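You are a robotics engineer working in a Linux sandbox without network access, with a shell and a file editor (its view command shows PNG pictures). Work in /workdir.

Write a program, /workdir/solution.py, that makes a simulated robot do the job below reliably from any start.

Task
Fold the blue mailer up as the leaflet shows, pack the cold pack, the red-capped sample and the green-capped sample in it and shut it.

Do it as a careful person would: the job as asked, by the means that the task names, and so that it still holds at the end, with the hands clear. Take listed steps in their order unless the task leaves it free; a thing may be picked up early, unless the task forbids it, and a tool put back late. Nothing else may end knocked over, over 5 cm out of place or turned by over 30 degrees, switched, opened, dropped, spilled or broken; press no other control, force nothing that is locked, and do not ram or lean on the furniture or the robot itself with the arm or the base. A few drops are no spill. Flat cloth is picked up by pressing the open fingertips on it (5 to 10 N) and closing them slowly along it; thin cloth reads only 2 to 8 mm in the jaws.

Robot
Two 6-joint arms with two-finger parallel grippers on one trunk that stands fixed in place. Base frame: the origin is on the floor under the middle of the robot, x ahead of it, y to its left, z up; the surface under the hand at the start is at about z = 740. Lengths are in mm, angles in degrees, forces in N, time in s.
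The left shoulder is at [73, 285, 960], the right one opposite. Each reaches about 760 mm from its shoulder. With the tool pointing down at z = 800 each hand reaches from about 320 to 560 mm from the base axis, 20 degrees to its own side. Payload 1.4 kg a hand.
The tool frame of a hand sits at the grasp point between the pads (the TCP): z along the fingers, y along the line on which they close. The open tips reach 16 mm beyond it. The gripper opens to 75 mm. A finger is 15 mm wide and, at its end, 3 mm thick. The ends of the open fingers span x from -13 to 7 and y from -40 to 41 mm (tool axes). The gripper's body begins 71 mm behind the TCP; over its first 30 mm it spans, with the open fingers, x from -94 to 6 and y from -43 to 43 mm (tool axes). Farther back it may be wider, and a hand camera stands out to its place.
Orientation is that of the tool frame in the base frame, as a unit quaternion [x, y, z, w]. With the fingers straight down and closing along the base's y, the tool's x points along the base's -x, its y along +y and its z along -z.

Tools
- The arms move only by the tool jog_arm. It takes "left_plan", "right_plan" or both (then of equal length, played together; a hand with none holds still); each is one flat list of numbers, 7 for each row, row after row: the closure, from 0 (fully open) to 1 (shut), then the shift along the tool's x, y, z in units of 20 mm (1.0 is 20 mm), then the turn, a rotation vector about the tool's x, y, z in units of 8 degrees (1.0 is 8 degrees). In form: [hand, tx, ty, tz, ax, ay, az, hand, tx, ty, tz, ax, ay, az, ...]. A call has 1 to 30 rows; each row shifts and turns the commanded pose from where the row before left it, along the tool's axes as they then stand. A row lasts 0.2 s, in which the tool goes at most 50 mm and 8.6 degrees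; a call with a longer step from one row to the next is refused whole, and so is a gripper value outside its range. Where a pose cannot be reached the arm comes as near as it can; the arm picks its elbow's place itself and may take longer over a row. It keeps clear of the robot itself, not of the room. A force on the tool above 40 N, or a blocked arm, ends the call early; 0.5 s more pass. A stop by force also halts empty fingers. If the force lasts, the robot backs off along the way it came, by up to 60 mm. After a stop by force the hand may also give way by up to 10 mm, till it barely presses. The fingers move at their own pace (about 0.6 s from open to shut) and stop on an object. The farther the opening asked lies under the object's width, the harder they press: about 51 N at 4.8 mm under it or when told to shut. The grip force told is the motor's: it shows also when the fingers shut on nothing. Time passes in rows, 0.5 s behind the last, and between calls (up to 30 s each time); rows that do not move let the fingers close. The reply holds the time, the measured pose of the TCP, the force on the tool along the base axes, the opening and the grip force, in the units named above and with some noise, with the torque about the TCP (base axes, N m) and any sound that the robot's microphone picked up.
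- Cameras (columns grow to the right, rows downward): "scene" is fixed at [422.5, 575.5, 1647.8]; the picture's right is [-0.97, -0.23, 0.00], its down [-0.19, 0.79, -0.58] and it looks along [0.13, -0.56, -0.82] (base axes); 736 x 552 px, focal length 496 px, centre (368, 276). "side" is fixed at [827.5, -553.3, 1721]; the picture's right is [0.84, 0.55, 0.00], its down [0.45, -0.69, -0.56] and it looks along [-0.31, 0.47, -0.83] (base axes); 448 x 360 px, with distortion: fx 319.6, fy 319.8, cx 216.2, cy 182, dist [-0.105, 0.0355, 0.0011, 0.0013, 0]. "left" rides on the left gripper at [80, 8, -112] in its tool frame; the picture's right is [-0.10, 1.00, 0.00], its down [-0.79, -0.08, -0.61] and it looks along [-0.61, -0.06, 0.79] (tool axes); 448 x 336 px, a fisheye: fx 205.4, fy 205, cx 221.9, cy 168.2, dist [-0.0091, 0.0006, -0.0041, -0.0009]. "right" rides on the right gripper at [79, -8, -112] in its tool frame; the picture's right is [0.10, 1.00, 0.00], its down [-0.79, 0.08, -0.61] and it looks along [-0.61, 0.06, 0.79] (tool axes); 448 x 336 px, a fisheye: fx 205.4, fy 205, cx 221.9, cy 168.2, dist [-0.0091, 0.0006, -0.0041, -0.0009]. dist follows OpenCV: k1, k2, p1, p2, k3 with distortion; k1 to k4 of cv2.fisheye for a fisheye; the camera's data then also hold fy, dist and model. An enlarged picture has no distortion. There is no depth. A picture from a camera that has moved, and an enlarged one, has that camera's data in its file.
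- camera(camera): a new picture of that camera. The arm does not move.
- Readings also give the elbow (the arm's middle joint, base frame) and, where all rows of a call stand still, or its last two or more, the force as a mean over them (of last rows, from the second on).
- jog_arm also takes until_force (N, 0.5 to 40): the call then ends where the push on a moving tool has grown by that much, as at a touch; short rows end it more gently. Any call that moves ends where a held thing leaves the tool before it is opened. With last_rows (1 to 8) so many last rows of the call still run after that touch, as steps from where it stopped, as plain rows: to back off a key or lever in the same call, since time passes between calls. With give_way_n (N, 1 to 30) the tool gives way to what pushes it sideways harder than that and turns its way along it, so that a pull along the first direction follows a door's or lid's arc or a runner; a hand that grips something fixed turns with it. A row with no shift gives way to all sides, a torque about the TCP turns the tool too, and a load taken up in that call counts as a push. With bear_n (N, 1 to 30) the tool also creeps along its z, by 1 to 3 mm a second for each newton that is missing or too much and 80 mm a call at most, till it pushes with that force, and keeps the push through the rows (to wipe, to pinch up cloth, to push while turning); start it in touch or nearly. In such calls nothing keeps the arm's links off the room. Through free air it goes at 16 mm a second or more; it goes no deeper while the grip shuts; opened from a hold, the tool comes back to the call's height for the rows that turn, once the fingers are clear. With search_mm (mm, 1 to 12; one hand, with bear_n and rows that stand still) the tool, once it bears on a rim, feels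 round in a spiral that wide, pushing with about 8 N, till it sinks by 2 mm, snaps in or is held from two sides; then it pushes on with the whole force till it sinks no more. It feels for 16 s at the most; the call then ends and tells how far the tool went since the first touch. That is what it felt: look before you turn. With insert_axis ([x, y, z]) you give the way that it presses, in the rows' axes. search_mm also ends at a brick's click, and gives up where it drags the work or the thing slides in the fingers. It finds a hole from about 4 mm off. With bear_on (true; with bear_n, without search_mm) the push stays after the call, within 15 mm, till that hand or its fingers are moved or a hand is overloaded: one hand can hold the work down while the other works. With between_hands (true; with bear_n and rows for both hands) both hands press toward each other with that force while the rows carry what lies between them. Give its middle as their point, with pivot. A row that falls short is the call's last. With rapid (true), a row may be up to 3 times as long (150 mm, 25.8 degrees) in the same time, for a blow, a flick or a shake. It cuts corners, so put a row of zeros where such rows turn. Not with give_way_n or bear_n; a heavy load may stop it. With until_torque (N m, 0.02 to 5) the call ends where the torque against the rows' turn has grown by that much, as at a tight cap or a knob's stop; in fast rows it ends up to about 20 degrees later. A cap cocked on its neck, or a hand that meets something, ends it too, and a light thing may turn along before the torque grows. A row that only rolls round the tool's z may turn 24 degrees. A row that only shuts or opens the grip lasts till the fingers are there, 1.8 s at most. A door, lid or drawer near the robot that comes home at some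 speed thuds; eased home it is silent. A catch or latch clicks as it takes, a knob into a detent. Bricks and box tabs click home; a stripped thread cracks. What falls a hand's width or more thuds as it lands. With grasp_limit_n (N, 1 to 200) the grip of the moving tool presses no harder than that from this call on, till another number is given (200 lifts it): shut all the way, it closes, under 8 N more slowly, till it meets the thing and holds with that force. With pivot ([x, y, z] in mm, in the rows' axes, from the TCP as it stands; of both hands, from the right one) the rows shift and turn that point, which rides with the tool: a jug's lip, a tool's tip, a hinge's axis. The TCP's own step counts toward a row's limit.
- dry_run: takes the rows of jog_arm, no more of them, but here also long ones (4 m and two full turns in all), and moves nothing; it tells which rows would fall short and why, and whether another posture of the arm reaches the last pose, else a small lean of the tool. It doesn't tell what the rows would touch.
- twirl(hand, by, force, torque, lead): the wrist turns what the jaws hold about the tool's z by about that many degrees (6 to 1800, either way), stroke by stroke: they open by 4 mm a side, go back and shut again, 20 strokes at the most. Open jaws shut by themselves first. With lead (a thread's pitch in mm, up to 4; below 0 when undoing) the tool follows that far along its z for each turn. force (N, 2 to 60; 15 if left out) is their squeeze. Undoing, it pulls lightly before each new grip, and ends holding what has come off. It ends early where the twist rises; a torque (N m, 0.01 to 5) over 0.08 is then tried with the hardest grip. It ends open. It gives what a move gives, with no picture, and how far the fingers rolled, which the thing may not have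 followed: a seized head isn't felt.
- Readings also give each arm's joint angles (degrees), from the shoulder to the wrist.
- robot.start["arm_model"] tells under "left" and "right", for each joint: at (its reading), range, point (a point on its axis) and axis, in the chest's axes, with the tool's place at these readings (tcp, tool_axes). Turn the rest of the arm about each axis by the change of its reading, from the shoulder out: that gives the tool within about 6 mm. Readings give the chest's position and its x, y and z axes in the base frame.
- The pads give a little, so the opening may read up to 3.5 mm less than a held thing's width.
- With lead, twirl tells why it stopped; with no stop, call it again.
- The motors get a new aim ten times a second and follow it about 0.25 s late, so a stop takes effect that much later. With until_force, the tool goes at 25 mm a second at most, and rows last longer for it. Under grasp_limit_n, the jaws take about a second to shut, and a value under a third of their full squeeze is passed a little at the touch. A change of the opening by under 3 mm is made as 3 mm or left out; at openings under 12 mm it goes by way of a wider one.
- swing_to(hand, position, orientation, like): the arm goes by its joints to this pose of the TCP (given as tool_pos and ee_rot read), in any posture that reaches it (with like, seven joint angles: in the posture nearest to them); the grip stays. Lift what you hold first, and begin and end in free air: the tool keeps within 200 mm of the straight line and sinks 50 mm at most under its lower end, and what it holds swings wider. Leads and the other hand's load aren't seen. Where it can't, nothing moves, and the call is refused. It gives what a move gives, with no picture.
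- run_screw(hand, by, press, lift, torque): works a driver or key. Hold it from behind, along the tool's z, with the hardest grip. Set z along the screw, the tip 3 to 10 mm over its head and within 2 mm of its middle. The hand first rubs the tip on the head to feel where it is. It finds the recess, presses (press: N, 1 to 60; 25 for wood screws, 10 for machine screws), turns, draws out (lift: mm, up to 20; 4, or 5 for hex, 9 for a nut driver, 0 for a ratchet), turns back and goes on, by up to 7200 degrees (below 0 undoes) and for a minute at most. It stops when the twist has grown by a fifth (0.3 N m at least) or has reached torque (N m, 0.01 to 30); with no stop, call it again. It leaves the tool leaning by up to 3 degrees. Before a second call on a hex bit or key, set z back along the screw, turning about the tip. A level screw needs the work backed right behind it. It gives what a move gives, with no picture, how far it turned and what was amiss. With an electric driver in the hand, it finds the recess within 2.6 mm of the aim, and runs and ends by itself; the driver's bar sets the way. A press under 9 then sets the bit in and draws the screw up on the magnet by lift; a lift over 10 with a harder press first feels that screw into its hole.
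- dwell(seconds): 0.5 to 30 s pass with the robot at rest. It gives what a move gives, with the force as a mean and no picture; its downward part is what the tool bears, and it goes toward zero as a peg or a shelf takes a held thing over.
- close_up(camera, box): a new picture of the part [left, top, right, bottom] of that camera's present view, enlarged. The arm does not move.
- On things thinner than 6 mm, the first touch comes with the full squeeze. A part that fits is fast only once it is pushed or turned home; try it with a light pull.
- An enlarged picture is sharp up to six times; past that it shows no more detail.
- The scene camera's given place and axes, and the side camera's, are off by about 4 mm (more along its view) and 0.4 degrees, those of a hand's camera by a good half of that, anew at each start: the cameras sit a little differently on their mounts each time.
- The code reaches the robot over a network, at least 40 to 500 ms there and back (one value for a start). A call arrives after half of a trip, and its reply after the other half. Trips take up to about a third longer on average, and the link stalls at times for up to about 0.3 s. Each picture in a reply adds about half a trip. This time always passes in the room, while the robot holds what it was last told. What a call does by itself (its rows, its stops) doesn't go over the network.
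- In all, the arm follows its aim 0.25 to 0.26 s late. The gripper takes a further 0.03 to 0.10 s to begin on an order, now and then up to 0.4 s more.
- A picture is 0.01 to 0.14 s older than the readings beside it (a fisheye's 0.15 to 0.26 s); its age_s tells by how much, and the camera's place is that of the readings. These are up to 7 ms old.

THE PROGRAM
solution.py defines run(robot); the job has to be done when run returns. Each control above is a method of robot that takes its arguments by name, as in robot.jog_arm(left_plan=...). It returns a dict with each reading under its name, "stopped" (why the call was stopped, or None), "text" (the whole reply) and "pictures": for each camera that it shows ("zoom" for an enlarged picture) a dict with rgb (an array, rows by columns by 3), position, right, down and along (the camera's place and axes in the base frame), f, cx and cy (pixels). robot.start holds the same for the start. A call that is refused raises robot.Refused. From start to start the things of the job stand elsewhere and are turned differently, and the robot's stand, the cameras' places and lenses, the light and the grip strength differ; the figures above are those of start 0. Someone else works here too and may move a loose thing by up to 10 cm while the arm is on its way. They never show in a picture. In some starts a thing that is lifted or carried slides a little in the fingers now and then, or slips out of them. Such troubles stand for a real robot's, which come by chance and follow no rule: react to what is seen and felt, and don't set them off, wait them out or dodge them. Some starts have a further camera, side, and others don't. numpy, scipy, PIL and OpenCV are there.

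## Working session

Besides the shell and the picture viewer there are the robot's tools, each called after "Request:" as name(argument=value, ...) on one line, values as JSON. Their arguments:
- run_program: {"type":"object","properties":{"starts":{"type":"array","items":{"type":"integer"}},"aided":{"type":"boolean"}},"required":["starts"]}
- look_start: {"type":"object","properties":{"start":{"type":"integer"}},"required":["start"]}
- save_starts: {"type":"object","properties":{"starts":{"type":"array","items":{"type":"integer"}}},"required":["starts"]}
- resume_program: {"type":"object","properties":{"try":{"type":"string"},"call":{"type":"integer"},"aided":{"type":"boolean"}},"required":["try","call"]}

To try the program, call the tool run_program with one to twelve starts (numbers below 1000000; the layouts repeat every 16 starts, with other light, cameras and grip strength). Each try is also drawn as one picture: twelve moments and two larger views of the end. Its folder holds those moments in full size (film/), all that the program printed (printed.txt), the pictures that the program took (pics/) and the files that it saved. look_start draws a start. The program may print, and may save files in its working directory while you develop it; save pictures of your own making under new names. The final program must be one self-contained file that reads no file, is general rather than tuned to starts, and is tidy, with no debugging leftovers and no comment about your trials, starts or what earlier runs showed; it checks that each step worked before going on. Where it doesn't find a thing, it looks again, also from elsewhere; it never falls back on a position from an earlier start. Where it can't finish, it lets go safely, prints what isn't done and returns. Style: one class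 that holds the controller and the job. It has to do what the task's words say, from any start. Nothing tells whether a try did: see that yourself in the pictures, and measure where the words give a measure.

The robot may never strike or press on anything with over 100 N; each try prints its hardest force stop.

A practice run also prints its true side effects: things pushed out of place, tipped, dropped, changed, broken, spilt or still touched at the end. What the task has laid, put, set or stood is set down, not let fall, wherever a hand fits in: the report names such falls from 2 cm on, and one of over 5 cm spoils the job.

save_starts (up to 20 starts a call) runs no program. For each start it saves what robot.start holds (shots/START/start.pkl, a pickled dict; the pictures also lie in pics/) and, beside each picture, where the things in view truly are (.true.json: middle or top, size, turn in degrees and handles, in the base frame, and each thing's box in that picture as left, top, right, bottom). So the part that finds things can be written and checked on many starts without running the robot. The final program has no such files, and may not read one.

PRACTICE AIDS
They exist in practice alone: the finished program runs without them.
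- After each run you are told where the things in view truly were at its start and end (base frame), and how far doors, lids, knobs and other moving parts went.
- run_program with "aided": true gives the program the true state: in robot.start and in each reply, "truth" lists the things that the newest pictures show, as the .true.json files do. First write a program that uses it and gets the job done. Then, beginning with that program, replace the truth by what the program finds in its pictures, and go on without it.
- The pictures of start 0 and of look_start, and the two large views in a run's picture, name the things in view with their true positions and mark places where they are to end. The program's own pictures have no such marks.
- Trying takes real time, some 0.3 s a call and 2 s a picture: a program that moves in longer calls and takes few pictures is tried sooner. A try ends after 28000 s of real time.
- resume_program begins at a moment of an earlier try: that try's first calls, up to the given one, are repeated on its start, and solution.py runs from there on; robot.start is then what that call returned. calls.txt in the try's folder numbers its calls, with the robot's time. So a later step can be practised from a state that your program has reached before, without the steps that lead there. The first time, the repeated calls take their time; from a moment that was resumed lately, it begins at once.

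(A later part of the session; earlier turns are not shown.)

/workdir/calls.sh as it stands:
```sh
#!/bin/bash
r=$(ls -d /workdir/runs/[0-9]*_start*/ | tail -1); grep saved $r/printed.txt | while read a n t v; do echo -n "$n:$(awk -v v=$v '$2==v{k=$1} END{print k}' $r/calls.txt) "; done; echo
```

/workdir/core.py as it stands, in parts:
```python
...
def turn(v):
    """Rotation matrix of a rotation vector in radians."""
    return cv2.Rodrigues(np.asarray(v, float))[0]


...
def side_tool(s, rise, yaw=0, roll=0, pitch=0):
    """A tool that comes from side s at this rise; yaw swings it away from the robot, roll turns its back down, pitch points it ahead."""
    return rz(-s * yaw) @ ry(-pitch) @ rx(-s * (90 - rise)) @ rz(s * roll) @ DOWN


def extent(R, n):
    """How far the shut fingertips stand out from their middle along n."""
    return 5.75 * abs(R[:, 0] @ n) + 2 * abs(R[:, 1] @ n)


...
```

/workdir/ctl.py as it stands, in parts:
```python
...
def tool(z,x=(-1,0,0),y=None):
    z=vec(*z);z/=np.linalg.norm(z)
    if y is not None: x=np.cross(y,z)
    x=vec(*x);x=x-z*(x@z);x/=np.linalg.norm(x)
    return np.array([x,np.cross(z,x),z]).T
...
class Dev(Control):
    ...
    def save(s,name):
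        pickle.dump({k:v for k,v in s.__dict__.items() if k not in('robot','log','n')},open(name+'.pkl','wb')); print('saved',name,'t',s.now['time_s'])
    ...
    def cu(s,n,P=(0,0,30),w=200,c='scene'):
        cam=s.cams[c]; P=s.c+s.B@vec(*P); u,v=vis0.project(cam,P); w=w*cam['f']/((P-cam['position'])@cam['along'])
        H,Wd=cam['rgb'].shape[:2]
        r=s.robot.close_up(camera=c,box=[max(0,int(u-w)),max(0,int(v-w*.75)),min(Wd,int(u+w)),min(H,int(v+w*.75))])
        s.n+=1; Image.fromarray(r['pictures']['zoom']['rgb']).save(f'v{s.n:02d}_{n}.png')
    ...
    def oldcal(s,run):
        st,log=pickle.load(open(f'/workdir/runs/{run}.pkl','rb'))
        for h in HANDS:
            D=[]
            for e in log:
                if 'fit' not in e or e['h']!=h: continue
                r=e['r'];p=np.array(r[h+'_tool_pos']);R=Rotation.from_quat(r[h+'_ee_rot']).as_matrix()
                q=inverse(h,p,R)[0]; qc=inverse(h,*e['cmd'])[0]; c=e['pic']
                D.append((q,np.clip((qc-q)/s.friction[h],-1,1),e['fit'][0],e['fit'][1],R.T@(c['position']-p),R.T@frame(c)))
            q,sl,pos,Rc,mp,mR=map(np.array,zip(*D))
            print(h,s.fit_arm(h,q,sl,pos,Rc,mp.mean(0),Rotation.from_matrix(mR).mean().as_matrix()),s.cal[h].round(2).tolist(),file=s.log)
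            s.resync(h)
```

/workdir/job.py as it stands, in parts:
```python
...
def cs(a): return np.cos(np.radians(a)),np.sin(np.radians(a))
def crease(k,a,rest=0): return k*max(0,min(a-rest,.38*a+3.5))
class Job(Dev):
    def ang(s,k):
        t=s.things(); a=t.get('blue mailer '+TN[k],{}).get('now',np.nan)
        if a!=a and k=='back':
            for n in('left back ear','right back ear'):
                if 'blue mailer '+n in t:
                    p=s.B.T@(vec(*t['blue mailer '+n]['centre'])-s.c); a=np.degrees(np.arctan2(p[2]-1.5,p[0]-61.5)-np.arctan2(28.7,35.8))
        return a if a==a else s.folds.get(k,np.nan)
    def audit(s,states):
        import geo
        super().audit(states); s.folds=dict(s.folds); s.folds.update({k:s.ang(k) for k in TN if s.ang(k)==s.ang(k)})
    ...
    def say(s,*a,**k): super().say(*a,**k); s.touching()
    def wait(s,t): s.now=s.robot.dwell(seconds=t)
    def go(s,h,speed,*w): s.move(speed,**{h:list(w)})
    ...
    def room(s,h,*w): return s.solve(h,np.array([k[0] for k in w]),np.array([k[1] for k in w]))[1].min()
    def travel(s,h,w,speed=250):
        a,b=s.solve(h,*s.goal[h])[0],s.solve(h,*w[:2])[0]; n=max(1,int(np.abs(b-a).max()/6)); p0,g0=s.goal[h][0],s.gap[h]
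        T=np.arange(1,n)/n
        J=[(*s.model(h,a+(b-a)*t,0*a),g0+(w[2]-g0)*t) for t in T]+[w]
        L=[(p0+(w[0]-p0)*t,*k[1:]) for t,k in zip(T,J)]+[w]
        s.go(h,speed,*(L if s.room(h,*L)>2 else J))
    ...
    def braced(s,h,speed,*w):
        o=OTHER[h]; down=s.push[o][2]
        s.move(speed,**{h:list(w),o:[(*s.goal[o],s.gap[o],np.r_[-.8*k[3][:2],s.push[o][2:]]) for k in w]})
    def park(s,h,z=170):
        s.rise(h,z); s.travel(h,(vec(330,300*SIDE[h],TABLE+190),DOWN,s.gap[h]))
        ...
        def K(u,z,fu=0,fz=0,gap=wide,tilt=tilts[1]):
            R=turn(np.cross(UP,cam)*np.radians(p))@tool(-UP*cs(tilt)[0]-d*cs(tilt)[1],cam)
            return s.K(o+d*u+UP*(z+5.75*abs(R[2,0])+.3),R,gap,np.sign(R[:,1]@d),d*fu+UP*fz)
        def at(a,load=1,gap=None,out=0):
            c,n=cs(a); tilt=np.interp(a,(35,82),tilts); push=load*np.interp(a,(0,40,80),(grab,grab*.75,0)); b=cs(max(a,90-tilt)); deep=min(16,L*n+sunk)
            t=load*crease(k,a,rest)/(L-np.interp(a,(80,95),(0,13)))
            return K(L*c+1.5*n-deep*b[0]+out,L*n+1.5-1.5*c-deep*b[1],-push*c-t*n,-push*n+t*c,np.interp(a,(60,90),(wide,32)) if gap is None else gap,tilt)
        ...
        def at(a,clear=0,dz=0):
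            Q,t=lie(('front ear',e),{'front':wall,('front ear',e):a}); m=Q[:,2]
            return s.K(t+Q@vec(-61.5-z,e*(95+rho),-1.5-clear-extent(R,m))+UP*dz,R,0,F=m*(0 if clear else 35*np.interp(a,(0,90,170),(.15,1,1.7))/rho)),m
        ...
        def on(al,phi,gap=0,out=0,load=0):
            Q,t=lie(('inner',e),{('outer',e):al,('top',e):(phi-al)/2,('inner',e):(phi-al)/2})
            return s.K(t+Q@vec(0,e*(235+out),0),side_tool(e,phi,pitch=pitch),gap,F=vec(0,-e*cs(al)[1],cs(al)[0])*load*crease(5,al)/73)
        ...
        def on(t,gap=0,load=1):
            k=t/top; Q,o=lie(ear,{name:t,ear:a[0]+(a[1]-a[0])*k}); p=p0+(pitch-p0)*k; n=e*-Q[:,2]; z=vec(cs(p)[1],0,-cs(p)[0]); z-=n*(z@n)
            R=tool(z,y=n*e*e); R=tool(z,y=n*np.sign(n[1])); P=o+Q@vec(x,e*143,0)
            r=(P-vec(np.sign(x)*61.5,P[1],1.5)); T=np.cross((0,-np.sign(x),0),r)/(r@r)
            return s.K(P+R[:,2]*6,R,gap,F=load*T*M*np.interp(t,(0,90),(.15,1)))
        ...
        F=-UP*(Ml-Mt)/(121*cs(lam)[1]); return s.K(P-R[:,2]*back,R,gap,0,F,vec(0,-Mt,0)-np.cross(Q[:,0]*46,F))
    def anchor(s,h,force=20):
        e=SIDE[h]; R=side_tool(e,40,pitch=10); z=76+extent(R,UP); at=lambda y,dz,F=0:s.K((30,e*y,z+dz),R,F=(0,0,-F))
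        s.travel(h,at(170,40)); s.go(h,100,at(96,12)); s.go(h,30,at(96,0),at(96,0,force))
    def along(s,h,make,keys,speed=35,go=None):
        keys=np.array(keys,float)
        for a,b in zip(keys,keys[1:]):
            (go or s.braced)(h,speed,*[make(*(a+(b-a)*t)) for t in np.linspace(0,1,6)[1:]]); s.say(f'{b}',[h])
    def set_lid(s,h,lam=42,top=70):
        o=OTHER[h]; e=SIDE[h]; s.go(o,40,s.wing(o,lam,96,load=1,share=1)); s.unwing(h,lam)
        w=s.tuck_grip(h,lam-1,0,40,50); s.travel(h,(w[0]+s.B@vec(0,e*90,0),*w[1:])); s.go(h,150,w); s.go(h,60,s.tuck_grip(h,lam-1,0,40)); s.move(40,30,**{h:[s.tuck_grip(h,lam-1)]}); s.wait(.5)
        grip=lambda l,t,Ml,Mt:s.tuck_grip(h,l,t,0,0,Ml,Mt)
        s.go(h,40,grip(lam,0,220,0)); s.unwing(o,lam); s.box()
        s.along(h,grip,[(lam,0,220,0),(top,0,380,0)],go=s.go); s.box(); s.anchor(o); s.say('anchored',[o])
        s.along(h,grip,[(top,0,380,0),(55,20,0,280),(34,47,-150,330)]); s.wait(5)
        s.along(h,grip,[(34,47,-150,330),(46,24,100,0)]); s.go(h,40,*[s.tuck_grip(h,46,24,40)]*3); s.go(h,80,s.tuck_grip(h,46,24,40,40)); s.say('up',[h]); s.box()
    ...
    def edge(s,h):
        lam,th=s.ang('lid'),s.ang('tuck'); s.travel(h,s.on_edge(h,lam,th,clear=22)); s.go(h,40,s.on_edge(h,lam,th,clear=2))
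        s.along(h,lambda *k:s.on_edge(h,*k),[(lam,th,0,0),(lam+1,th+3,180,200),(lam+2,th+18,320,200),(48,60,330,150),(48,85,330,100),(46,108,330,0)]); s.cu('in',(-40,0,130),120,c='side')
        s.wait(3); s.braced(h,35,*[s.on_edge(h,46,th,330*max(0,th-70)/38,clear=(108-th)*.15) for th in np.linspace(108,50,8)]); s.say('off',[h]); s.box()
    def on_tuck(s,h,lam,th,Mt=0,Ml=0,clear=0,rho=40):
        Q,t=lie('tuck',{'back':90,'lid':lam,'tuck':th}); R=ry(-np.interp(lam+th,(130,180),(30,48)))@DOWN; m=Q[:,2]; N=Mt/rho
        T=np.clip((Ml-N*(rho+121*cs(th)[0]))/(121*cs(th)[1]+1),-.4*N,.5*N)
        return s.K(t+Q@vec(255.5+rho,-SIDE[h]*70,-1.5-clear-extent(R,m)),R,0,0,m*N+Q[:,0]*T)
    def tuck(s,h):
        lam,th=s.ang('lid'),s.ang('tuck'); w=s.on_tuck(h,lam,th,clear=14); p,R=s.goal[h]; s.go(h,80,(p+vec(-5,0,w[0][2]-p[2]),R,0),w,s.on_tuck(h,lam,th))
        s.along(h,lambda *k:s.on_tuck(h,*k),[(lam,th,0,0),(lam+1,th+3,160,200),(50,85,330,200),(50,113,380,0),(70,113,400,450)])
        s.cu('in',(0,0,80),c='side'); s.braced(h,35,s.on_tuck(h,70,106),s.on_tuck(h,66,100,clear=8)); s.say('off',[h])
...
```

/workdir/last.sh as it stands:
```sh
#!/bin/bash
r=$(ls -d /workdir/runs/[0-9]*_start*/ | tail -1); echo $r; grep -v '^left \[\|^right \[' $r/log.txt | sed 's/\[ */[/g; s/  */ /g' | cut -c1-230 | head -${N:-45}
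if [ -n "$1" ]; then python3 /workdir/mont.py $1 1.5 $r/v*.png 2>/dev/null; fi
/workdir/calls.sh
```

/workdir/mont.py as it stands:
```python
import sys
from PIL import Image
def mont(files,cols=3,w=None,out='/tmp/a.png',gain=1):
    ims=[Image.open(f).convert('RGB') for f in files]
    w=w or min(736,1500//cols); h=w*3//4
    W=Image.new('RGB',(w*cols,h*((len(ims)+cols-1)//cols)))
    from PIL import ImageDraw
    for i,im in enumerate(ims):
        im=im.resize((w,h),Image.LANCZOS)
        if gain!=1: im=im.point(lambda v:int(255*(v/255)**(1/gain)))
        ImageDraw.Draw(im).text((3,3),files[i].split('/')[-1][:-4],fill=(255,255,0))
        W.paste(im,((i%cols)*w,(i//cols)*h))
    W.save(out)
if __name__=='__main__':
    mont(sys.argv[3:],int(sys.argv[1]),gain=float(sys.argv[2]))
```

View /tmp/a.png

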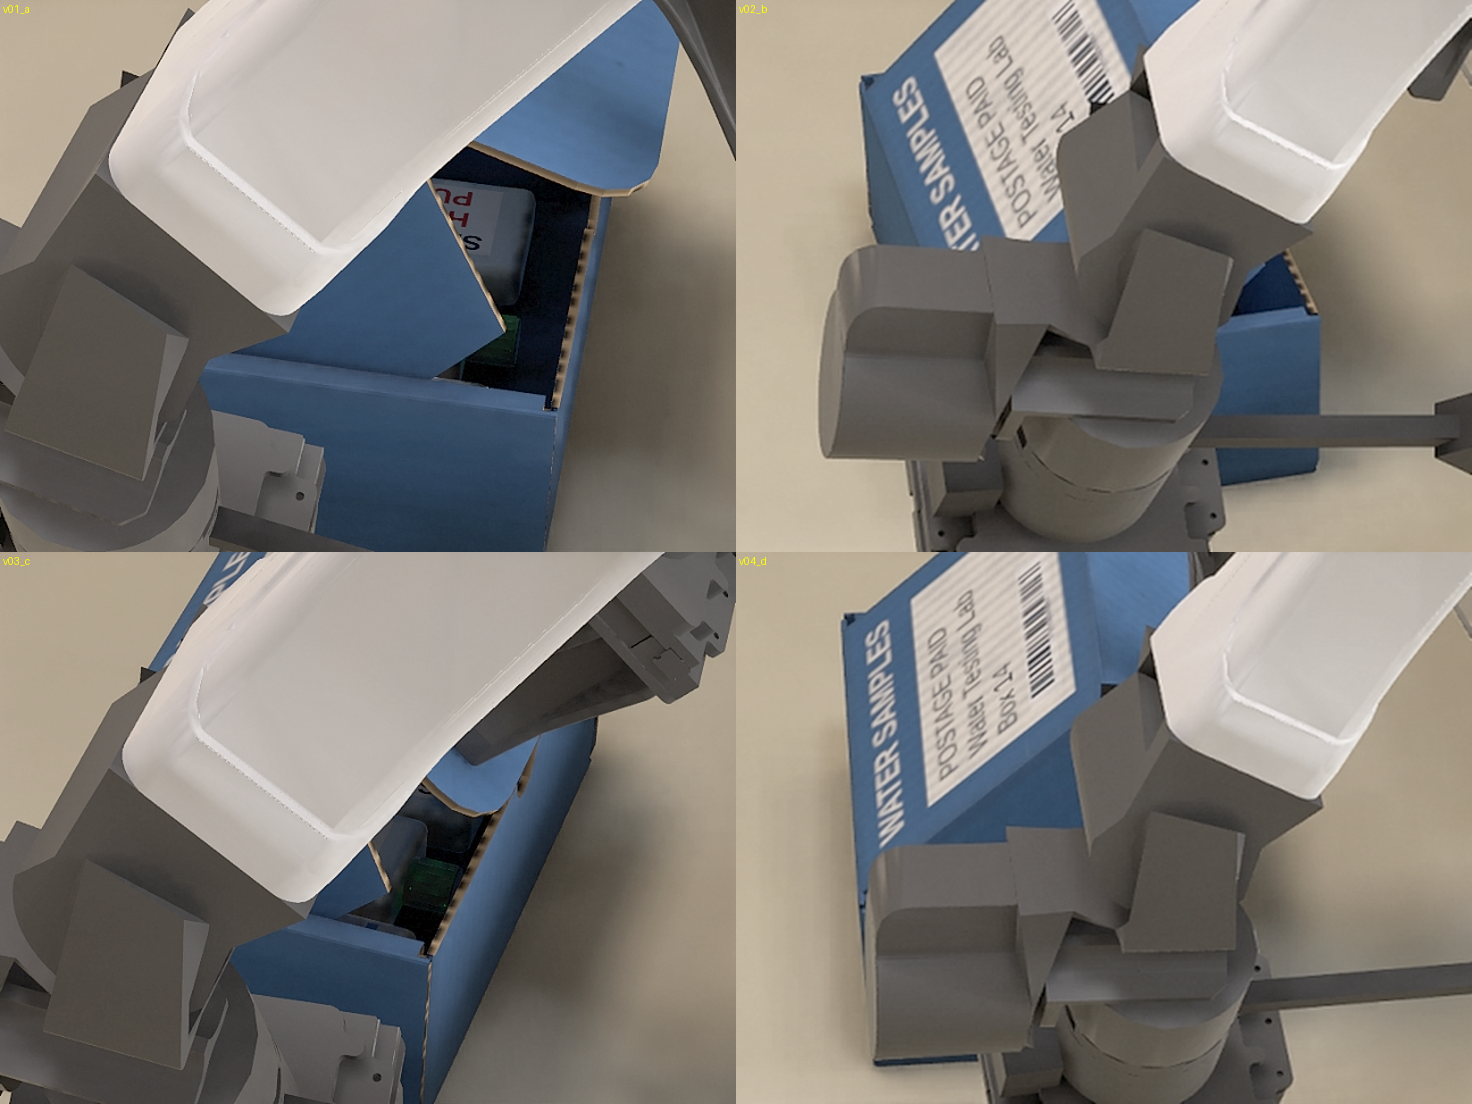

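```bash
cd /workdir
python3 - <<'E'
import re
t=open('job.py').read()
t=t.replace("""np.r_[-.8*k[3][:2],s.push[o][2:]]) for k in w]})""","""np.r_[s.lean-.8*k[3][:2],s.push[o][2:]]) for k in w]})""")
t=t.replace("class Job(Dev):\n","class Job(Dev):\n    lean=vec(0,0)\n")
t=t.replace("""    def anchor(s,h,force=20):
        e=SIDE[h]; R=side_tool(e,40,pitch=10); z=76+extent(R,UP); at=lambda y,dz,F=0:s.K((30,e*y,z+dz),R,F=(0,0,-F))
        s.travel(h,at(170,40)); s.go(h,100,at(96,12)); s.go(h,30,at(96,0),at(96,0,force))""","""    def anchor(s,h,force=15):
        e=SIDE[h]; R=side_tool(e,40,pitch=10); z=76+extent(R,UP); at=lambda y,dz,F=0:s.K((25,e*y,z+dz),R,F=(0,-e*F*.12,-F))
        s.travel(h,at(170,40)); s.go(h,100,at(100,12)); s.go(h,30,at(91,4),at(91,0),at(91,0,force)); s.lean=s.push[h][:2]""")
t=t.replace("s.say(f'{b}',[h])","s.say(f'{b}')")
t=t.replace("[(lam,th,0,0),(lam+1,th+3,180,200),(lam+2,th+18,320,200),(48,60,330,150),(48,85,330,100),(46,108,330,0)]); s.cu('in',(-40,0,130),120,c='side')","[(lam,th,0,0),(lam+1,th+3,120,150),(lam+2,th+18,190,150),(48,60,210,150),(48,85,210,100),(46,111,220,0)])")
t=t.replace("330*max(0,th-70)/38","220*max(0,th-70)/38")
t=t.replace("[(lam,th,0,0),(lam+1,th+3,160,200),(50,85,330,200),(50,113,380,0),(70,113,400,450)])","[(lam,th,0,0),(lam+1,th+3,80,100),(48,85,190,100),(49,100,210,50),(49,113,240,0),(58,113,250,300),(68,113,250,400)])")
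open('job.py','w').write(t)
E
cat > solution.py <<'E'
import sys; sys.path.insert(0,'/workdir')
from job import *
def run(robot):
    s=Job(robot,load='/workdir/runs/071_start6/k.pkl'); K=s.K
    try:
        s.set_lid('right'); s.save('l'); s.edge('right'); s.save('m'); s.tuck('right'); s.save('n')
    except Trouble as e: print(e)
E
```

```text
(no output)
```

Request:
resume_program(try="071_start6", call=297, aided=true)

```text
start 6: the program ran to its end; ended at 752 s after 41 calls; force stops 0; side effects: lab box left dust is still touched; lab box flap is still touched; lab box left roll is still touched; picture: runs/080_start6/film.png
truly, at the start (base frame, mm): blue mailer middle [399.0, 61.0, 741.0], turned -90.0 degrees; cold pack middle [406.0, 515.0, 748.0], turned 102.0 degrees; blue mailer inside top [403.0, 61.0, 743.0], turned -90.0 degrees; red-capped sample middle [334.0, -288.0, 748.0], turned -31.0 degrees; green-capped sample middle [502.0, -273.0, 748.0], turned -165.0 degrees; blue mailer left front ear middle [302.0, 184.0, 741.0], turned to -0.0 degrees (shut 90.0, open 0.0); blue mailer right front ear middle [302.0, -62.0, 741.0], turned to -0.0 degrees (shut 90.0, open 0.0); blue mailer front wall middle [301.0, 61.0, 741.0], turned to 0.0 degrees (shut 90.0, open 0.0); blue mailer left outer wall middle [399.0, 196.0, 741.0], turned to 0.0 degrees (shut 90.0, open 0.0); blue mailer left wall top middle [399.0, 236.0, 741.0], turned to 0.0 degrees (shut 90.0, open 0.0); blue mailer right outer wall middle [399.0, -74.0, 741.0], turned to 0.0 degrees (shut 90.0, open 0.0); blue mailer right wall top middle [399.0, -114.0, 741.0], turned to 0.0 degrees (shut 90.0, open 0.0); blue mailer left inner wall middle [399.0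, 275.0, 741.0], turned to 0.0 degrees (shut 90.0, open 0.0); blue mailer right inner wall middle [399.0, -153.0, 741.0], turned to 0.0 degrees (shut 90.0, open 0.0); blue mailer left back ear middle [496.0, 184.0, 741.0], turned to 0.0 degrees (shut 90.0, open 0.0); blue mailer back wall middle [497.0, 61.0, 741.0], turned to -0.0 degrees (shut 90.0, open 0.0)
truly, at the end (base frame, mm): blue mailer middle [431.0, 0.0, 741.0], turned -91.0 degrees; cold pack middle [440.0, 48.0, 751.0], turned -2.0 degrees; blue mailer inside top [435.0, -1.0, 743.0], turned -91.0 degrees; red-capped sample middle [435.0, -53.0, 751.0], turned -1.0 degrees; green-capped sample middle [433.0, -4.0, 751.0], turned 179.0 degrees; blue mailer left wall top middle [434.0, 95.0, 814.0], turned to 94.2 degrees (shut 90.0, open 0.0); blue mailer left lid wing middle [438.0, 86.0, 845.0], turned to 91.7 degrees (shut 90.0, open 0.0); blue mailer left back ear middle [468.0, 94.0, 777.0], turned to 89.5 degrees (shut 90.0, open 0.0); blue mailer left outer wall middle [434.0, 98.0, 778.0], turned to 89.6 degrees (shut 90.0, open 0.0); blue mailer left inner wall middle [433.0, 91.0, 778.0], turned to 85.2 degrees (shut 90.0, open 0.0); blue mailer left front ear middle [400.0, 95.0, 777.0], turned to 89.5 degrees (shut 90.0, open 0.0); blue mailer front wall middle [369.0, 1.0, 778.0], turned to 89.5 degrees (shut 90.0, open 0.0); blue mailer tuck flap middle [392.0, 1.0, 893.0], turned to 80.6 degrees (shut 90.0, open 0.0); blue mailer lid middle [458.0, -1.0, 862.0], turned to 39.9 degrees (shut 90.0, open 0.0); blue mailer back wall middle [494.0, -2.0, 778.0], turned to 88.4 degrees (shut 90.0, open 0.0); blue mailer right lid wing middle [434.0, -89.0, 845.0], turned to 88.0 degrees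 (shut 90.0, open 0.0)
truly, parts that move: blue mailer left front ear turns from 90 (shut) to 0 (open) degrees: -0 at the start, -0 to 90 on the way, 89.5 at the end; blue mailer right front ear turns from 90 (shut) to 0 (open) degrees: -0 at the start, -0 to 89.6 on the way, 89.5 at the end; blue mailer front wall turns from 90 (shut) to 0 (open) degrees: 0 at the start, 0 to 89.6 on the way, 89.5 at the end; blue mailer left outer wall turns from 90 (shut) to 0 (open) degrees: 0 at the start, 0 to 90.3 on the way, 89.6 at the end; blue mailer left wall top turns from 90 (shut) to 0 (open) degrees: 0 at the start, 0 to 94.2 on the way, 94.2 at the end; blue mailer right outer wall turns from 90 (shut) to 0 (open) degrees: 0 at the start, 0 to 89.6 on the way, 89.6 at the end; blue mailer right wall top turns from 90 (shut) to 0 (open) degrees: 0 at the start, 0 to 87 on the way, 86.8 at the end; blue mailer left inner wall turns from 90 (shut) to 0 (open) degrees: 0 at the start, 0 to 88.6 on the way, 85.2 at the end
saved l t 711.2
saved m t 736.6
saved n t 751.9
```

```bash
cd /workdir; ./last.sh 1
```

```text
/workdir/runs/080_start6/
 hands 43 body/fing cmd 31 body/fing
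 hands 21 body/body cmd 27 body/fing
686 [70. 0. 380. 0.] l[-65.8 163.6 131.5] e[1.9 -2.2 3.7] F[4.8 -0.7 -3.2] r[-96.9 -50.6 125.4] e[-1.5 -2.5 -6.2] F[-2.2 -0.1 -0.8] F=90 lid=70 tuck=-2 lw=89 rw=89 box[434 2 741] -1 t0
696 anchored l[24.2 92.1 73.6] e[-0.8 1.2 -4.9] F[-0.6 -1.6 -14.7] B=91 box[434 2 741] -1 t0
698 [55. 20. 0. 280.] l[24. 91.9 73.5] e[-1. 1. -5.] F[-0.6 -1.5 -14.6] r[-81. -48.4 157.7] e[1. -0.5 1.9] F[0.2 0.1 6.7] lid=52 tuck=20 box[434 2 742] -1 t0
701 [34. 47. -150. 330.] l[22.8 91.4 73.3] e[-2.2 0.5 -5.2] F[-0.5 -1.4 -14.5] r[-51. -48.4 186. ] e[0.6 -0.4 4. ] F[1. -0. 8.4] lid=32 tuck=45 rw=87 box[433 0 744] -1 t1
708 [46. 24. 100. 0.] l[21.8 89.4 73.4] e[-3.2 -1.5 -5.1] F[-0.4 -0.5 -14. ] r[-68.8 -52.2 174.1] e[-0.2 -4.2 -0.2] F[-2. 0.4 -1.4] lt=93 li=87 lid=43 tuck=26 box[431 -1 741] -2 t0
711 up r[-104.9 -57.7 190.2] e[0.6 -1.4 2.5] F[-4.1 -1.1 1. ] tuck=25 box[431 -1 741] -2 t0
722 [43.8 27.6 120. 150. ] l[23.4 91.4 73.1] e[-3.9 -2.4 -5.4] F[-2.5 -0.2 -13. ] r[-94.5 62.4 162.6] e[2.2 -1.6 -6.3] F[2.3 -0.3 -0.7] tuck=36 box[431 -1 741] -2 t0
723 [44.8 42.6 190. 150. ] l[22.7 91.4 72.8] e[-4.6 -2.4 -5.7] F[-3.3 -0.3 -13. ] r[-96.7 61.4 146.6] e[4. -2.7 -2.2] F[2.9 0.4 -2. ] B=89 lid=47 tuck=43 box[431 -1 741] -2 t0
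725 [48. 60. 210. 150.] l[22.5 91.3 72.7] e[-4.7 -2.5 -5.8] F[-2.5 -0.5 -12.9] r[-100.3 61.4 118.5] e[0.7 -2.6 -1.1] F[3.2 0.1 -0.6] lid=53 tuck=54 box[431 -1 741] -2 t0
727 [48. 85. 210. 100.] l[22.5 91.1 72.4] e[-4.8 -2.7 -6.1] F[-2.2 -0.3 -13.1] r[-88.2 60.9 93.6] e[-3.1 -3. -0.2] F[3.5 0. -1.2] tuck=76 box[431 -1 741] -2 t0
 near right {'tuck/fing': 3}
729 [46. 111. 220. 0.] l[22.6 91.1 72.6] e[-4.6 -2.7 -6. ] F[-3.1 -0.1 -13. ] r[-54.7 62.3 81. ] e[3.8 -1.8 0.8] F[3.4 -0.1 -1.1] lid=47 tuck=110 box[431 -1 741] -2 t0
737 off r[-109.4 62.9 139. ] e[0.4 -1.1 -1.1] F[-0.6 -0.4 1.7] tuck=63 box[431 -1 741] -2 t0
740 [48. 66.1 80. 100. ] l[23.2 91.3 72.6] e[-4. -2.8 -5.9] F[-1.8 1. -11.7] r[-62.4 66.8 136.5] e[3.3 -3.3 -4.6] F[0.9 -0.4 -0.4] tuck=72 box[431 -1 741] -2 t0
742 [48. 85. 190. 100.] l[22.1 91.3 72.7] e[-5.1 -2.8 -5.8] F[-4. 0.1 -12.9] r[-50.7 65.7 127.9] e[8.7 -4.6 -2.2] F[2.3 -0.2 0.4] tuck=93 box[431 -1 741] -2 t0
744 [49. 100. 210. 50.] l[19.9 90.3 71.6] e[-7.3 -3.8 -6.9] F[-4.4 0.4 -12.7] r[-43.3 64.6 122.6] e[10.1 -5.7 1.1] F[2. 0.2 1.4] tuck=104 lw=92 box[431 0 741] -2 t0
746 [49. 113. 240. 0.] l[19.6 90.2 71.7] e[-7.7 -3.9 -6.8] F[-5. 0.5 -12.7] r[-36.1 65.9 120.1] e[10.1 -4.4 2.9] F[2.4 -0.2 1.1] lid=44 tuck=114 box[431 0 741] -2 t0
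748 [58. 113. 250. 300.] l[19.6 90.2 71.7] e[-7.7 -3.9 -6.8] F[-5.1 0.5 -12.7] r[-42.1 59.6 93.2] e[9.8 -10.7 -6.7] F[1.1 -0.2 1.6] tuck=118 box[431 -1 741] -2 t0
 near right {'tuck/fing': 5}
750 [68. 113. 250. 400.] l[19.4 90.1 71.7] e[-7.9 -4. -6.8] F[-5.6 0.6 -12.6] r[-37.6 60.5 83.3] e[17.5 -10.1 3.6] F[0.5 0. 1.1] tuck=120 box[431 -1 741] -1 t0
 near right {'tuck/fing': 2}
752 off r[-71.8 66.8 86.5] e[-0.9 -3.2 -1.5] F[-1.6 0.1 2.6] lid=40 tuck=81 box[431 -1 741] -1 t0
 near right {'tuck/fing': 3}
l:320 m:329 n:338 
```

```bash
cd /workdir
cat > solution.py <<'E'
import sys; sys.path.insert(0,'/workdir')
from job import *
def run(robot):
    s=Job(robot,load='/workdir/runs/080_start6/m.pkl'); K=s.K; h='right'; o='left'
    try:
        R=side_tool(1,40,pitch=10); z=76+extent(R,UP); at=lambda y,dz,F=0:s.K((48,y,z+dz),R,F=(0,0,-F))
        s.go(o,40,(*s.goal[o],0),at(96,10),at(94,0),at(94,0,14)); s.lean=vec(0,0); s.say('anchor'); s.cu('a',(40,90,80),50)
        lam,th=s.ang('lid'),s.ang('tuck'); on=lambda *k,**w:s.on_tuck(h,*k,rho=35,**w); w=on(lam,th,clear=14); p,R=s.goal[h]; s.go(h,80,(p+vec(-5,0,w[0][2]-p[2]),R,0),w,on(lam,th))
        for k in [(lam+1,th+3,60,100),(48,85,130,100),(49,100,160,50),(49,113,180,0),(52,113,180,150),(56,113,180,250),(61,113,180,300),(66,113,180,300)]:
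            s.braced(h,25,on(*k)); s.say(str(k),[h])
        s.say(); s.save('n'); s.cu('c',(-30,60,100),70)
    except Trouble as e: print(e)
E
```

```text
(no output)
```

Request:
resume_program(try="080_start6", call=329, aided=true)

```text
start 6: the program ran to its end; ended at 754 s after 12 calls; force stops 0; side effects: lab box left roll is still touched; lab box flap is still touched; picture: runs/081_start6/film.png
truly, at the start (base frame, mm): blue mailer middle [399.0, 61.0, 741.0], turned -90.0 degrees; cold pack middle [406.0, 515.0, 748.0], turned 102.0 degrees; blue mailer inside top [403.0, 61.0, 743.0], turned -90.0 degrees; red-capped sample middle [334.0, -288.0, 748.0], turned -31.0 degrees; green-capped sample middle [502.0, -273.0, 748.0], turned -165.0 degrees; blue mailer left front ear middle [302.0, 184.0, 741.0], turned to -0.0 degrees (shut 90.0, open 0.0); blue mailer right front ear middle [302.0, -62.0, 741.0], turned to -0.0 degrees (shut 90.0, open 0.0); blue mailer front wall middle [301.0, 61.0, 741.0], turned to 0.0 degrees (shut 90.0, open 0.0); blue mailer left outer wall middle [399.0, 196.0, 741.0], turned to 0.0 degrees (shut 90.0, open 0.0); blue mailer left wall top middle [399.0, 236.0, 741.0], turned to 0.0 degrees (shut 90.0, open 0.0); blue mailer right outer wall middle [399.0, -74.0, 741.0], turned to 0.0 degrees (shut 90.0, open 0.0); blue mailer right wall top middle [399.0, -114.0, 741.0], turned to 0.0 degrees (shut 90.0, open 0.0); blue mailer left inner wall middle [399.0, 275.0, 741.0], turned to 0.0 degrees (shut 90.0, open 0.0); blue mailer right inner wall middle [399.0, -153.0, 741.0], turned to 0.0 degrees (shut 90.0, open 0.0); blue mailer left back ear middle [496.0, 184.0, 741.0], turned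 to 0.0 degrees (shut 90.0, open 0.0); blue mailer back wall middle [497.0, 61.0, 741.0], turned to -0.0 degrees (shut 90.0, open 0.0)
truly, at the end (base frame, mm): blue mailer middle [431.0, -1.0, 741.0], turned -92.0 degrees; cold pack middle [440.0, 48.0, 751.0], turned -3.0 degrees; blue mailer inside top [435.0, -1.0, 743.0], turned -92.0 degrees; red-capped sample middle [434.0, -53.0, 751.0], turned -1.0 degrees; green-capped sample middle [433.0, -5.0, 751.0], turned 178.0 degrees; blue mailer left lid wing middle [435.0, 87.0, 837.0], turned to 88.3 degrees (shut 90.0, open 0.0); blue mailer left wall top middle [434.0, 94.0, 814.0], turned to 93.3 degrees (shut 90.0, open 0.0); blue mailer left outer wall middle [434.0, 98.0, 778.0], turned to 89.6 degrees (shut 90.0, open 0.0); blue mailer left inner wall middle [433.0, 91.0, 778.0], turned to 86.1 degrees (shut 90.0, open 0.0); blue mailer left front ear middle [400.0, 95.0, 777.0], turned to 89.6 degrees (shut 90.0, open 0.0); blue mailer tuck flap middle [399.0, 0.0, 867.0], turned to 115.9 degrees (shut 90.0, open 0.0); blue mailer front wall middle [369.0, 1.0, 778.0], turned to 89.6 degrees (shut 90.0, open 0.0); blue mailer lid middle [452.0, -1.0, 856.0], turned to 47.4 degrees (shut 90.0, open 0.0); blue mailer back wall middle [493.0, -3.0, 778.0], turned to 88.3 degrees (shut 90.0, open 0.0); blue mailer right lid wing middle [430.0, -89.0, 837.0], turned to 88.3 degrees (shut 90.0, open 0.0); blue mailer right wall top middle [428.0, -96.0, 815.0], turned to 86.8 degrees (shut 90.0, open 0.0)
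truly, parts that move: blue mailer left front ear turns from 90 (shut) to 0 (open) degrees: -0 at the start, -0 to 90 on the way, 89.6 at the end; blue mailer right front ear turns from 90 (shut) to 0 (open) degrees: -0 at the start, -0 to 89.6 on the way, 89.5 at the end; blue mailer front wall turns from 90 (shut) to 0 (open) degrees: 0 at the start, 0 to 89.6 on the way, 89.6 at the end; blue mailer left outer wall turns from 90 (shut) to 0 (open) degrees: 0 at the start, 0 to 90.3 on the way, 89.6 at the end; blue mailer left wall top turns from 90 (shut) to 0 (open) degrees: 0 at the start, 0 to 94.1 on the way, 93.3 at the end; blue mailer right outer wall turns from 90 (shut) to 0 (open) degrees: 0 at the start, 0 to 89.6 on the way, 89.6 at the end; blue mailer right wall top turns from 90 (shut) to 0 (open) degrees: 0 at the start, 0 to 87 on the way, 86.8 at the end; blue mailer left inner wall turns from 90 (shut) to 0 (open) degrees: 0 at the start, 0 to 88.6 on the way, 86.1 at the end
saved n t 753.9
```

```bash
cd /workdir; ./last.sh 2
```

```text
/workdir/runs/081_start6/
741 anchor l[47.8 94.8 73.7] e[-0.1 0.8 -4.8] F[-0.6 0.2 -13.9] r[-109.1 62.2 138.9] e[0.6 -1.6 -1.3] F[-0.6 -0.4 1.8] box[431 -1 741] -2 t0
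745 (47.7, 66.1, 60, 100) r[-58.8 68.8 138.1] e[2.1 -1.3 -5.7] F[0.8 -0.6 -0.8] tuck=72 box[431 -1 741] -2 t0
746 (48, 85, 130, 100) r[-51.9 68.3 130. ] e[3.9 -1.8 -3.6] F[2.8 -0.4 -2.2] tuck=89 box[431 -1 741] -2 t0
748 (49, 100, 160, 50) r[-45. 66.8 124.4] e[5.9 -3.4 -1.3] F[2.6 0.3 0. ] tuck=101 box[431 -1 741] -2 t0
749 (49, 113, 180, 0) r[-38.7 66.6 123.2] e[6. -3.5 1.2] F[3. 0.1 0.4] tuck=108 box[431 -1 741] -2 t0
750 (52, 113, 180, 150) r[-42.1 63.9 112.5] e[5. -6.3 -3.9] F[1.9 -0.2 0.2] tuck=110 box[431 -1 741] -2 t0
751 (56, 113, 180, 250) r[-44.7 63.7 106.3] e[5.3 -6.4 -2.4] F[2.4 0.2 -0.2] box[431 -1 741] -2 t0
752 (61, 113, 180, 300) r[-45.7 62.7 94.6] e[7.1 -7.6 -4.3] F[2.3 0.3 -0.4] tuck=114 box[431 -1 741] -2 t0
754 (66, 113, 180, 300) r[-44.2 62.8 86.1] e[10.5 -7.5 -2.7] F[0.7 -0.3 1.2] tuck=116 box[431 -1 741] -2 t0
 near right {'tuck/fing': 4}
754 l[44.6 93.9 73. ] e[-3.4 0. -5.5] F[-4.5 0.1 -13.1] r[-44.2 62.8 86.1] e[10.5 -7.5 -2.7] F[0.7 -0.3 1.2] box[431 -1 741] -2 t0
 near right {'tuck/fing': 4}
n:340 
```

```bash
cd /workdir
python3 - <<'E'
t=open('job.py').read()
i=t.index("    def on_tuck(")
t=t[:i]+'''    def astride(s,h,lam,th,load=0,wide=0,up=0,pitch=None,a=24,rho=38):
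        folds={'back':89,'lid':lam,'tuck':th}; Q,t=lie('lid',folds); A=t+Q@vec(255.5-a,0,-1.5); Q,t=lie('tuck',folds); B=t+Q@vec(255.5+rho,0,-1.5)
        gap=np.linalg.norm(A-B); p=np.degrees(np.arctan2((A-B)[2],(A-B)[0])) if pitch is None else pitch; u=vec(cs(p)[0],0,cs(p)[1])
        R=tool((u[2],0,-u[0]),(0,SIDE[h],0)); return s.K(A-u*(gap+wide)/2+(u*wide/2 if pitch is None else 0)+UP*up,R,gap+wide,F=(0,0,-load))
    def vee(s,h):
        lam,th=s.ang('lid'),s.ang('tuck'); on=lambda *k,**w:s.astride(h,*k,**w)
        s.travel(h,on(lam,th+8,0,10,45)); s.go(h,60,on(lam,th+8,0,10,8))
        s.along(h,on,[(lam,th+8,0,10,8),(lam,th+8,1,0,0),(lam,90,2.5,0,0),(lam,113,3,0,0),(lam+5,113,4.5,0,0),(68,112,6,0,0)],go=s.go); s.cu('in',(-40,0,90),100); s.save('o')
        s.go(h,30,on(68,112,4,6),on(69,112,4,14,pitch=35),on(70,112,4,34,pitch=20)); s.say('open',[h])
        s.along(h,lambda l,f:on(l,112,f,34,pitch=20),[(70,4),(80,7),(90,9),(90,16)],go=s.go); s.wait(8); s.say('held',[h]); s.cu('shut',(-40,0,90),100)
        s.go(h,30,on(90,112,0,34,pitch=20),on(90,112,0,34,40,pitch=20)); s.say('off',[h])
'''
open('job.py','w').write(t)
E
cat > solution.py <<'E'
import sys; sys.path.insert(0,'/workdir')
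from job import *
def run(robot):
    s=Job(robot,load='/workdir/runs/080_start6/m.pkl'); K=s.K; h='right'; o='left'
    try:
        p,R=s.goal[o]; s.go(o,40,(p,R,0),(p+vec(0,25,20),R,0)); s.go(o,150,(p+vec(0,200,60),R,0)); s.lean=vec(0,0)
        p,R=s.goal[h]; s.go(h,100,(p+vec(-10,-20,70),R,0))
        s.vee(h); s.park(h); s.wait(20); s.say('end',[]); s.cu('end',(0,0,60),150)
    except Trouble as e: print(e)
E
```

```text
(no output)
```

Request:
resume_program(try="080_start6", call=329, aided=true)

```text
start 6: the program ran to its end; ended at 744 s after 3 calls; force stops 0; side effects: none; picture: runs/082_start6/film.png
truly, at the start (base frame, mm): blue mailer middle [399.0, 61.0, 741.0], turned -90.0 degrees; cold pack middle [406.0, 515.0, 748.0], turned 102.0 degrees; blue mailer inside top [403.0, 61.0, 743.0], turned -90.0 degrees; red-capped sample middle [334.0, -288.0, 748.0], turned -31.0 degrees; green-capped sample middle [502.0, -273.0, 748.0], turned -165.0 degrees; blue mailer left front ear middle [302.0, 184.0, 741.0], turned to -0.0 degrees (shut 90.0, open 0.0); blue mailer right front ear middle [302.0, -62.0, 741.0], turned to -0.0 degrees (shut 90.0, open 0.0); blue mailer front wall middle [301.0, 61.0, 741.0], turned to 0.0 degrees (shut 90.0, open 0.0); blue mailer left outer wall middle [399.0, 196.0, 741.0], turned to 0.0 degrees (shut 90.0, open 0.0); blue mailer left wall top middle [399.0, 236.0, 741.0], turned to 0.0 degrees (shut 90.0, open 0.0); blue mailer right outer wall middle [399.0, -74.0, 741.0], turned to 0.0 degrees (shut 90.0, open 0.0); blue mailer right wall top middle [399.0, -114.0, 741.0], turned to 0.0 degrees (shut 90.0, open 0.0); blue mailer left inner wall middle [399.0, 275.0, 741.0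], turned to 0.0 degrees (shut 90.0, open 0.0); blue mailer right inner wall middle [399.0, -153.0, 741.0], turned to 0.0 degrees (shut 90.0, open 0.0); blue mailer left back ear middle [496.0, 184.0, 741.0], turned to 0.0 degrees (shut 90.0, open 0.0); blue mailer back wall middle [497.0, 61.0, 741.0], turned to -0.0 degrees (shut 90.0, open 0.0)
truly, at the end (base frame, mm): blue mailer middle [431.0, -1.0, 741.0], turned -92.0 degrees; cold pack middle [440.0, 48.0, 751.0], turned -3.0 degrees; blue mailer inside top [435.0, -1.0, 743.0], turned -92.0 degrees; red-capped sample middle [434.0, -53.0, 751.0], turned -1.0 degrees; green-capped sample middle [433.0, -5.0, 751.0], turned 178.0 degrees; blue mailer tuck flap middle [377.0, 1.0, 887.0], turned to 63.1 degrees (shut 90.0, open 0.0); blue mailer lid middle [451.0, -1.0, 856.0], turned to 46.8 degrees (shut 90.0, open 0.0); blue mailer left lid wing middle [434.0, 87.0, 837.0], turned to 88.3 degrees (shut 90.0, open 0.0); blue mailer front wall middle [369.0, 1.0, 778.0], turned to 89.6 degrees (shut 90.0, open 0.0); blue mailer left wall top middle [434.0, 94.0, 814.0], turned to 93.2 degrees (shut 90.0, open 0.0); blue mailer right lid wing middle [429.0, -89.0, 837.0], turned to 88.3 degrees (shut 90.0, open 0.0); blue mailer left inner wall middle [434.0, 91.0, 778.0], turned to 86.2 degrees (shut 90.0, open 0.0); blue mailer left outer wall middle [434.0, 98.0, 778.0], turned to 89.6 degrees (shut 90.0, open 0.0); blue mailer right wall top middle [428.0, -96.0, 815.0], turned to 86.8 degrees (shut 90.0, open 0.0); blue mailer right inner wall middle [428.0, -92.0, 779.0], turned to 92.6 degrees (shut 90.0, open 0.0); blue mailer right outer wall middle [428.0, -99.0, 778.0], turned to 89.6 degrees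 (shut 90.0, open 0.0)
truly, parts that move: blue mailer left front ear turns from 90 (shut) to 0 (open) degrees: -0 at the start, -0 to -0 on the way, -0 at the end; blue mailer right front ear turns from 90 (shut) to 0 (open) degrees: -0 at the start, -0 to -0 on the way, -0 at the end; blue mailer front wall turns from 90 (shut) to 0 (open) degrees: 0 at the start, 0 to 89.6 on the way, 89.6 at the end; blue mailer left outer wall turns from 90 (shut) to 0 (open) degrees: 0 at the start, 0 to 89.7 on the way, 89.6 at the end; blue mailer left wall top turns from 90 (shut) to 0 (open) degrees: 0 at the start, 0 to 94.1 on the way, 93.2 at the end; blue mailer right outer wall turns from 90 (shut) to 0 (open) degrees: 0 at the start, 0 to 89.6 on the way, 89.6 at the end; blue mailer right wall top turns from 90 (shut) to 0 (open) degrees: 0 at the start, 0 to 86.8 on the way, 86.8 at the end; blue mailer left inner wall turns from 90 (shut) to 0 (open) degrees: 0 at the start, 0 to 86.2 on the way, 86.2 at the end
right hand out of reach -16 [398.8   0.2 928.1] [ 43.4  64.  -76.  103.8   3.4 -42.8]
```

```bash
cd /workdir; sed -i "s/s.say(f'{b}')/s.say(f'{b}',[h])/" job.py; ./last.sh 3
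```

```text
/workdir/runs/082_start6/
```

```bash
cd /workdir; python3 - <<'E'
t=open('job.py').read()
t=t.replace("pitch=None,a=24,rho=38):","pitch=None,a=24,rho=38,side=25):")
t=t.replace("R=tool((u[2],0,-u[0]),(0,SIDE[h],0)); return","R=turn(-u*SIDE[h]*np.radians(side))@tool((u[2],0,-u[0]),(0,SIDE[h],0)); return")
open('job.py','w').write(t)
E
cat > t10.py <<'E'
from job import *
class R: start={'pictures':{}}
s=Job(R,load='/workdir/runs/080_start6/m.pkl'); h='right'
for side in (0,15,25,35,45):
    on=lambda *k,**w:s.astride(h,*k,side=side,**w)
    print(side,on(47,71)[1][:,2],[round(s.room(h,w)) for w in (on(47,71,0,10,45),on(47,71),on(47,90),on(47,113),on(68,112),on(70,112,4,34,pitch=20),on(90,112,4,34,pitch=20))])
E
python3 t10.py
```

```text
0 [ 0. -0. -1.] [-13, 5, 25, 47, 49, 43, 49]
15 [ 0.   0.3 -1. ] [15, 25, 43, 66, 48, 62, 65]
25 [ 0.   0.4 -0.9] [27, 37, 54, 61, 40, 59, 55]
35 [ 0.   0.6 -0.8] [39, 48, 65, 53, 33, 51, 47]
45 [ 0.   0.7 -0.7] [48, 48, 55, 47, 29, 44, 40]
```

```bash
cd /workdir; sed -i "s/else 0)+UP\*up,R,gap+wide/else 0)+UP*up+2.4*vec(-u[2],0,u[0]),R,gap+wide/" job.py; grep -c "2.4\*vec" job.py
```

```text
1
```

Request:
resume_program(try="080_start6", call=329, aided=true)

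```text
start 6: the program ran to its end; ended at 808 s after 22 calls; force stops 0; side effects: none; picture: runs/083_start6/film.png
truly, at the start (base frame, mm): blue mailer middle [399.0, 61.0, 741.0], turned -90.0 degrees; cold pack middle [406.0, 515.0, 748.0], turned 102.0 degrees; blue mailer inside top [403.0, 61.0, 743.0], turned -90.0 degrees; red-capped sample middle [334.0, -288.0, 748.0], turned -31.0 degrees; green-capped sample middle [502.0, -273.0, 748.0], turned -165.0 degrees; blue mailer left front ear middle [302.0, 184.0, 741.0], turned to -0.0 degrees (shut 90.0, open 0.0); blue mailer right front ear middle [302.0, -62.0, 741.0], turned to -0.0 degrees (shut 90.0, open 0.0); blue mailer front wall middle [301.0, 61.0, 741.0], turned to 0.0 degrees (shut 90.0, open 0.0); blue mailer left outer wall middle [399.0, 196.0, 741.0], turned to 0.0 degrees (shut 90.0, open 0.0); blue mailer left wall top middle [399.0, 236.0, 741.0], turned to 0.0 degrees (shut 90.0, open 0.0); blue mailer right outer wall middle [399.0, -74.0, 741.0], turned to 0.0 degrees (shut 90.0, open 0.0); blue mailer right wall top middle [399.0, -114.0, 741.0], turned to 0.0 degrees (shut 90.0, open 0.0); blue mailer left inner wall middle [399.0, 275.0, 741.0], turned to 0.0 degrees (shut 90.0, open 0.0); blue mailer right inner wall middle [399.0, -153.0, 741.0], turned to 0.0 degrees (shut 90.0, open 0.0); blue mailer left back ear middle [496.0, 184.0, 741.0], turned to 0.0 degrees (shut 90.0, open 0.0); blue mailer back wall middle [497.0, 61.0, 741.0], turned to -0.0 degrees (shut 90.0, open 0.0)
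truly, at the end (base frame, mm): blue mailer middle [441.0, -1.0, 741.0], turned -89.0 degrees; blue mailer inside top [445.0, -1.0, 743.0], turned -89.0 degrees; red-capped sample middle [446.0, -53.0, 751.0], turned 1.0 degrees; green-capped sample middle [442.0, -4.0, 751.0], turned -179.0 degrees; blue mailer left wall top middle [440.0, 95.0, 814.0], turned to 93.2 degrees (shut 90.0, open 0.0); blue mailer left outer wall middle [440.0, 98.0, 778.0], turned to 89.6 degrees (shut 90.0, open 0.0); blue mailer left lid wing middle [435.0, 87.0, 800.0], turned to 89.0 degrees (shut 90.0, open 0.0); blue mailer right wall top middle [441.0, -96.0, 815.0], turned to 86.5 degrees (shut 90.0, open 0.0); blue mailer right lid wing middle [437.0, -88.0, 800.0], turned to 89.0 degrees (shut 90.0, open 0.0); blue mailer right outer wall middle [441.0, -99.0, 778.0], turned to 89.6 degrees (shut 90.0, open 0.0); blue mailer right inner wall middle [441.0, -92.0, 779.0], turned to 92.9 degrees (shut 90.0, open 0.0); blue mailer lid middle [442.0, -1.0, 827.0], turned to 77.1 degrees (shut 90.0, open 0.0); blue mailer back wall middle [501.0, 0.0, 778.0], turned to 91.0 degrees (shut 90.0, open 0.0); blue mailer tuck flap middle [358.0, -2.0, 819.0], turned to 50.1 degrees (shut 90.0, open 0.0); blue mailer front wall middle [380.0, -1.0, 778.0], turned to 91.0 degrees (shut 90.0, open 0.0)
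truly, parts that move: blue mailer left front ear turns from 90 (shut) to 0 (open) degrees: -0 at the start, -0 to -0 on the way, -0 at the end; blue mailer right front ear turns from 90 (shut) to 0 (open) degrees: -0 at the start, -0 to -0 on the way, -0 at the end; blue mailer front wall turns from 90 (shut) to 0 (open) degrees: 0 at the start, 0 to 91.1 on the way, 91 at the end; blue mailer left outer wall turns from 90 (shut) to 0 (open) degrees: 0 at the start, 0 to 89.7 on the way, 89.6 at the end; blue mailer left wall top turns from 90 (shut) to 0 (open) degrees: 0 at the start, 0 to 94.1 on the way, 93.2 at the end; blue mailer right outer wall turns from 90 (shut) to 0 (open) degrees: 0 at the start, 0 to 89.6 on the way, 89.6 at the end; blue mailer right wall top turns from 90 (shut) to 0 (open) degrees: 0 at the start, 0 to 86.8 on the way, 86.5 at the end; blue mailer left inner wall turns from 90 (shut) to 0 (open) degrees: 0 at the start, 0 to 86.2 on the way, 86.2 at the end
saved o t 758.7
```

```bash
cd /workdir; ./last.sh 3
```

```text
/workdir/runs/083_start6/
751 [46.8 71.1 1. 0. 0. ] r[-33. -3.3 142.4] e[-1. -3.3 -3.1] F[0.4 0.6 -3. ] tuck=66 box[431 -1 741] -2 t0
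753 [46.8 90. 2.5 0. 0. ] r[-36.5 -4.4 133.2] e[-7.4 -4.2 -7.1] F[1.2 0.5 -3. ] lid=53 tuck=72 box[432 -1 741] -2 t0
755 [46.8 113. 3. 0. 0. ] r[-36.4 -7.2 122.7] e[-13. -6.8 -13. ] F[0.5 -0.4 0.9] lid=59 tuck=79 box[440 -1 741] 1 t0
 near right {'tuck/fing': 5}
757 [51.8 113. 4.5 0. 0. ] r[-41.4 -8.4 111.2] e[-13. -8. -16.7] F[-2.1 -1.9 3.9] lid=64 box[440 -1 741] 1 t0
 near right {'tuck/fing': 4}
759 [68. 112. 6. 0. 0.] r[-53.9 -12.2 73.1] e[-14.1 -11.8 -27.2] F[-3.8 -2.1 2.7] B=91 lid=82 tuck=68 rw=89 box[439 -2 741] 1 t0
 near right {'tuck/fing': 4}
762 open r[-67.4 -11.5 88.9] e[-5.4 -11.4 -11.5] F[-1.3 0.1 -1. ] lid=75 tuck=62 box[440 -2 741] 1 t0
763 [80. 7.] r[-72.8 -14.3 70.2] e[-6.1 -14.1 -14.1] F[-0.8 0.9 -5.2] lid=85 tuck=57 box[440 -2 741] 1 t0
765 [90. 9.] r[-72.1 -14.8 64.9] e[-3.3 -14.7 -2.6] F[2.1 3.7 -15.5] F=91 lid=87 tuck=44 box[440 -2 741] 1 t0
767 [90. 16.] r[-71.3 -18.1 62.8] e[-2.6 -18.1 -4.6] F[0.7 3.1 -22.1] tuck=40 box[440 -2 741] 1 t0
776 held r[-71.5 -18.2 62.3] e[-2.8 -18.1 -5.1] F[0.5 3. -21.8] tuck=35 box[440 -2 741] 1 t0
780 off r[-66.9 -2.4 107.3] e[2.3 -2.5 -0.2] F[-2.1 -1. 4.3] lid=77 tuck=50 box[441 -1 741] 1 t0
808 end box[441 -1 741] 1 t0
o:339 
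```

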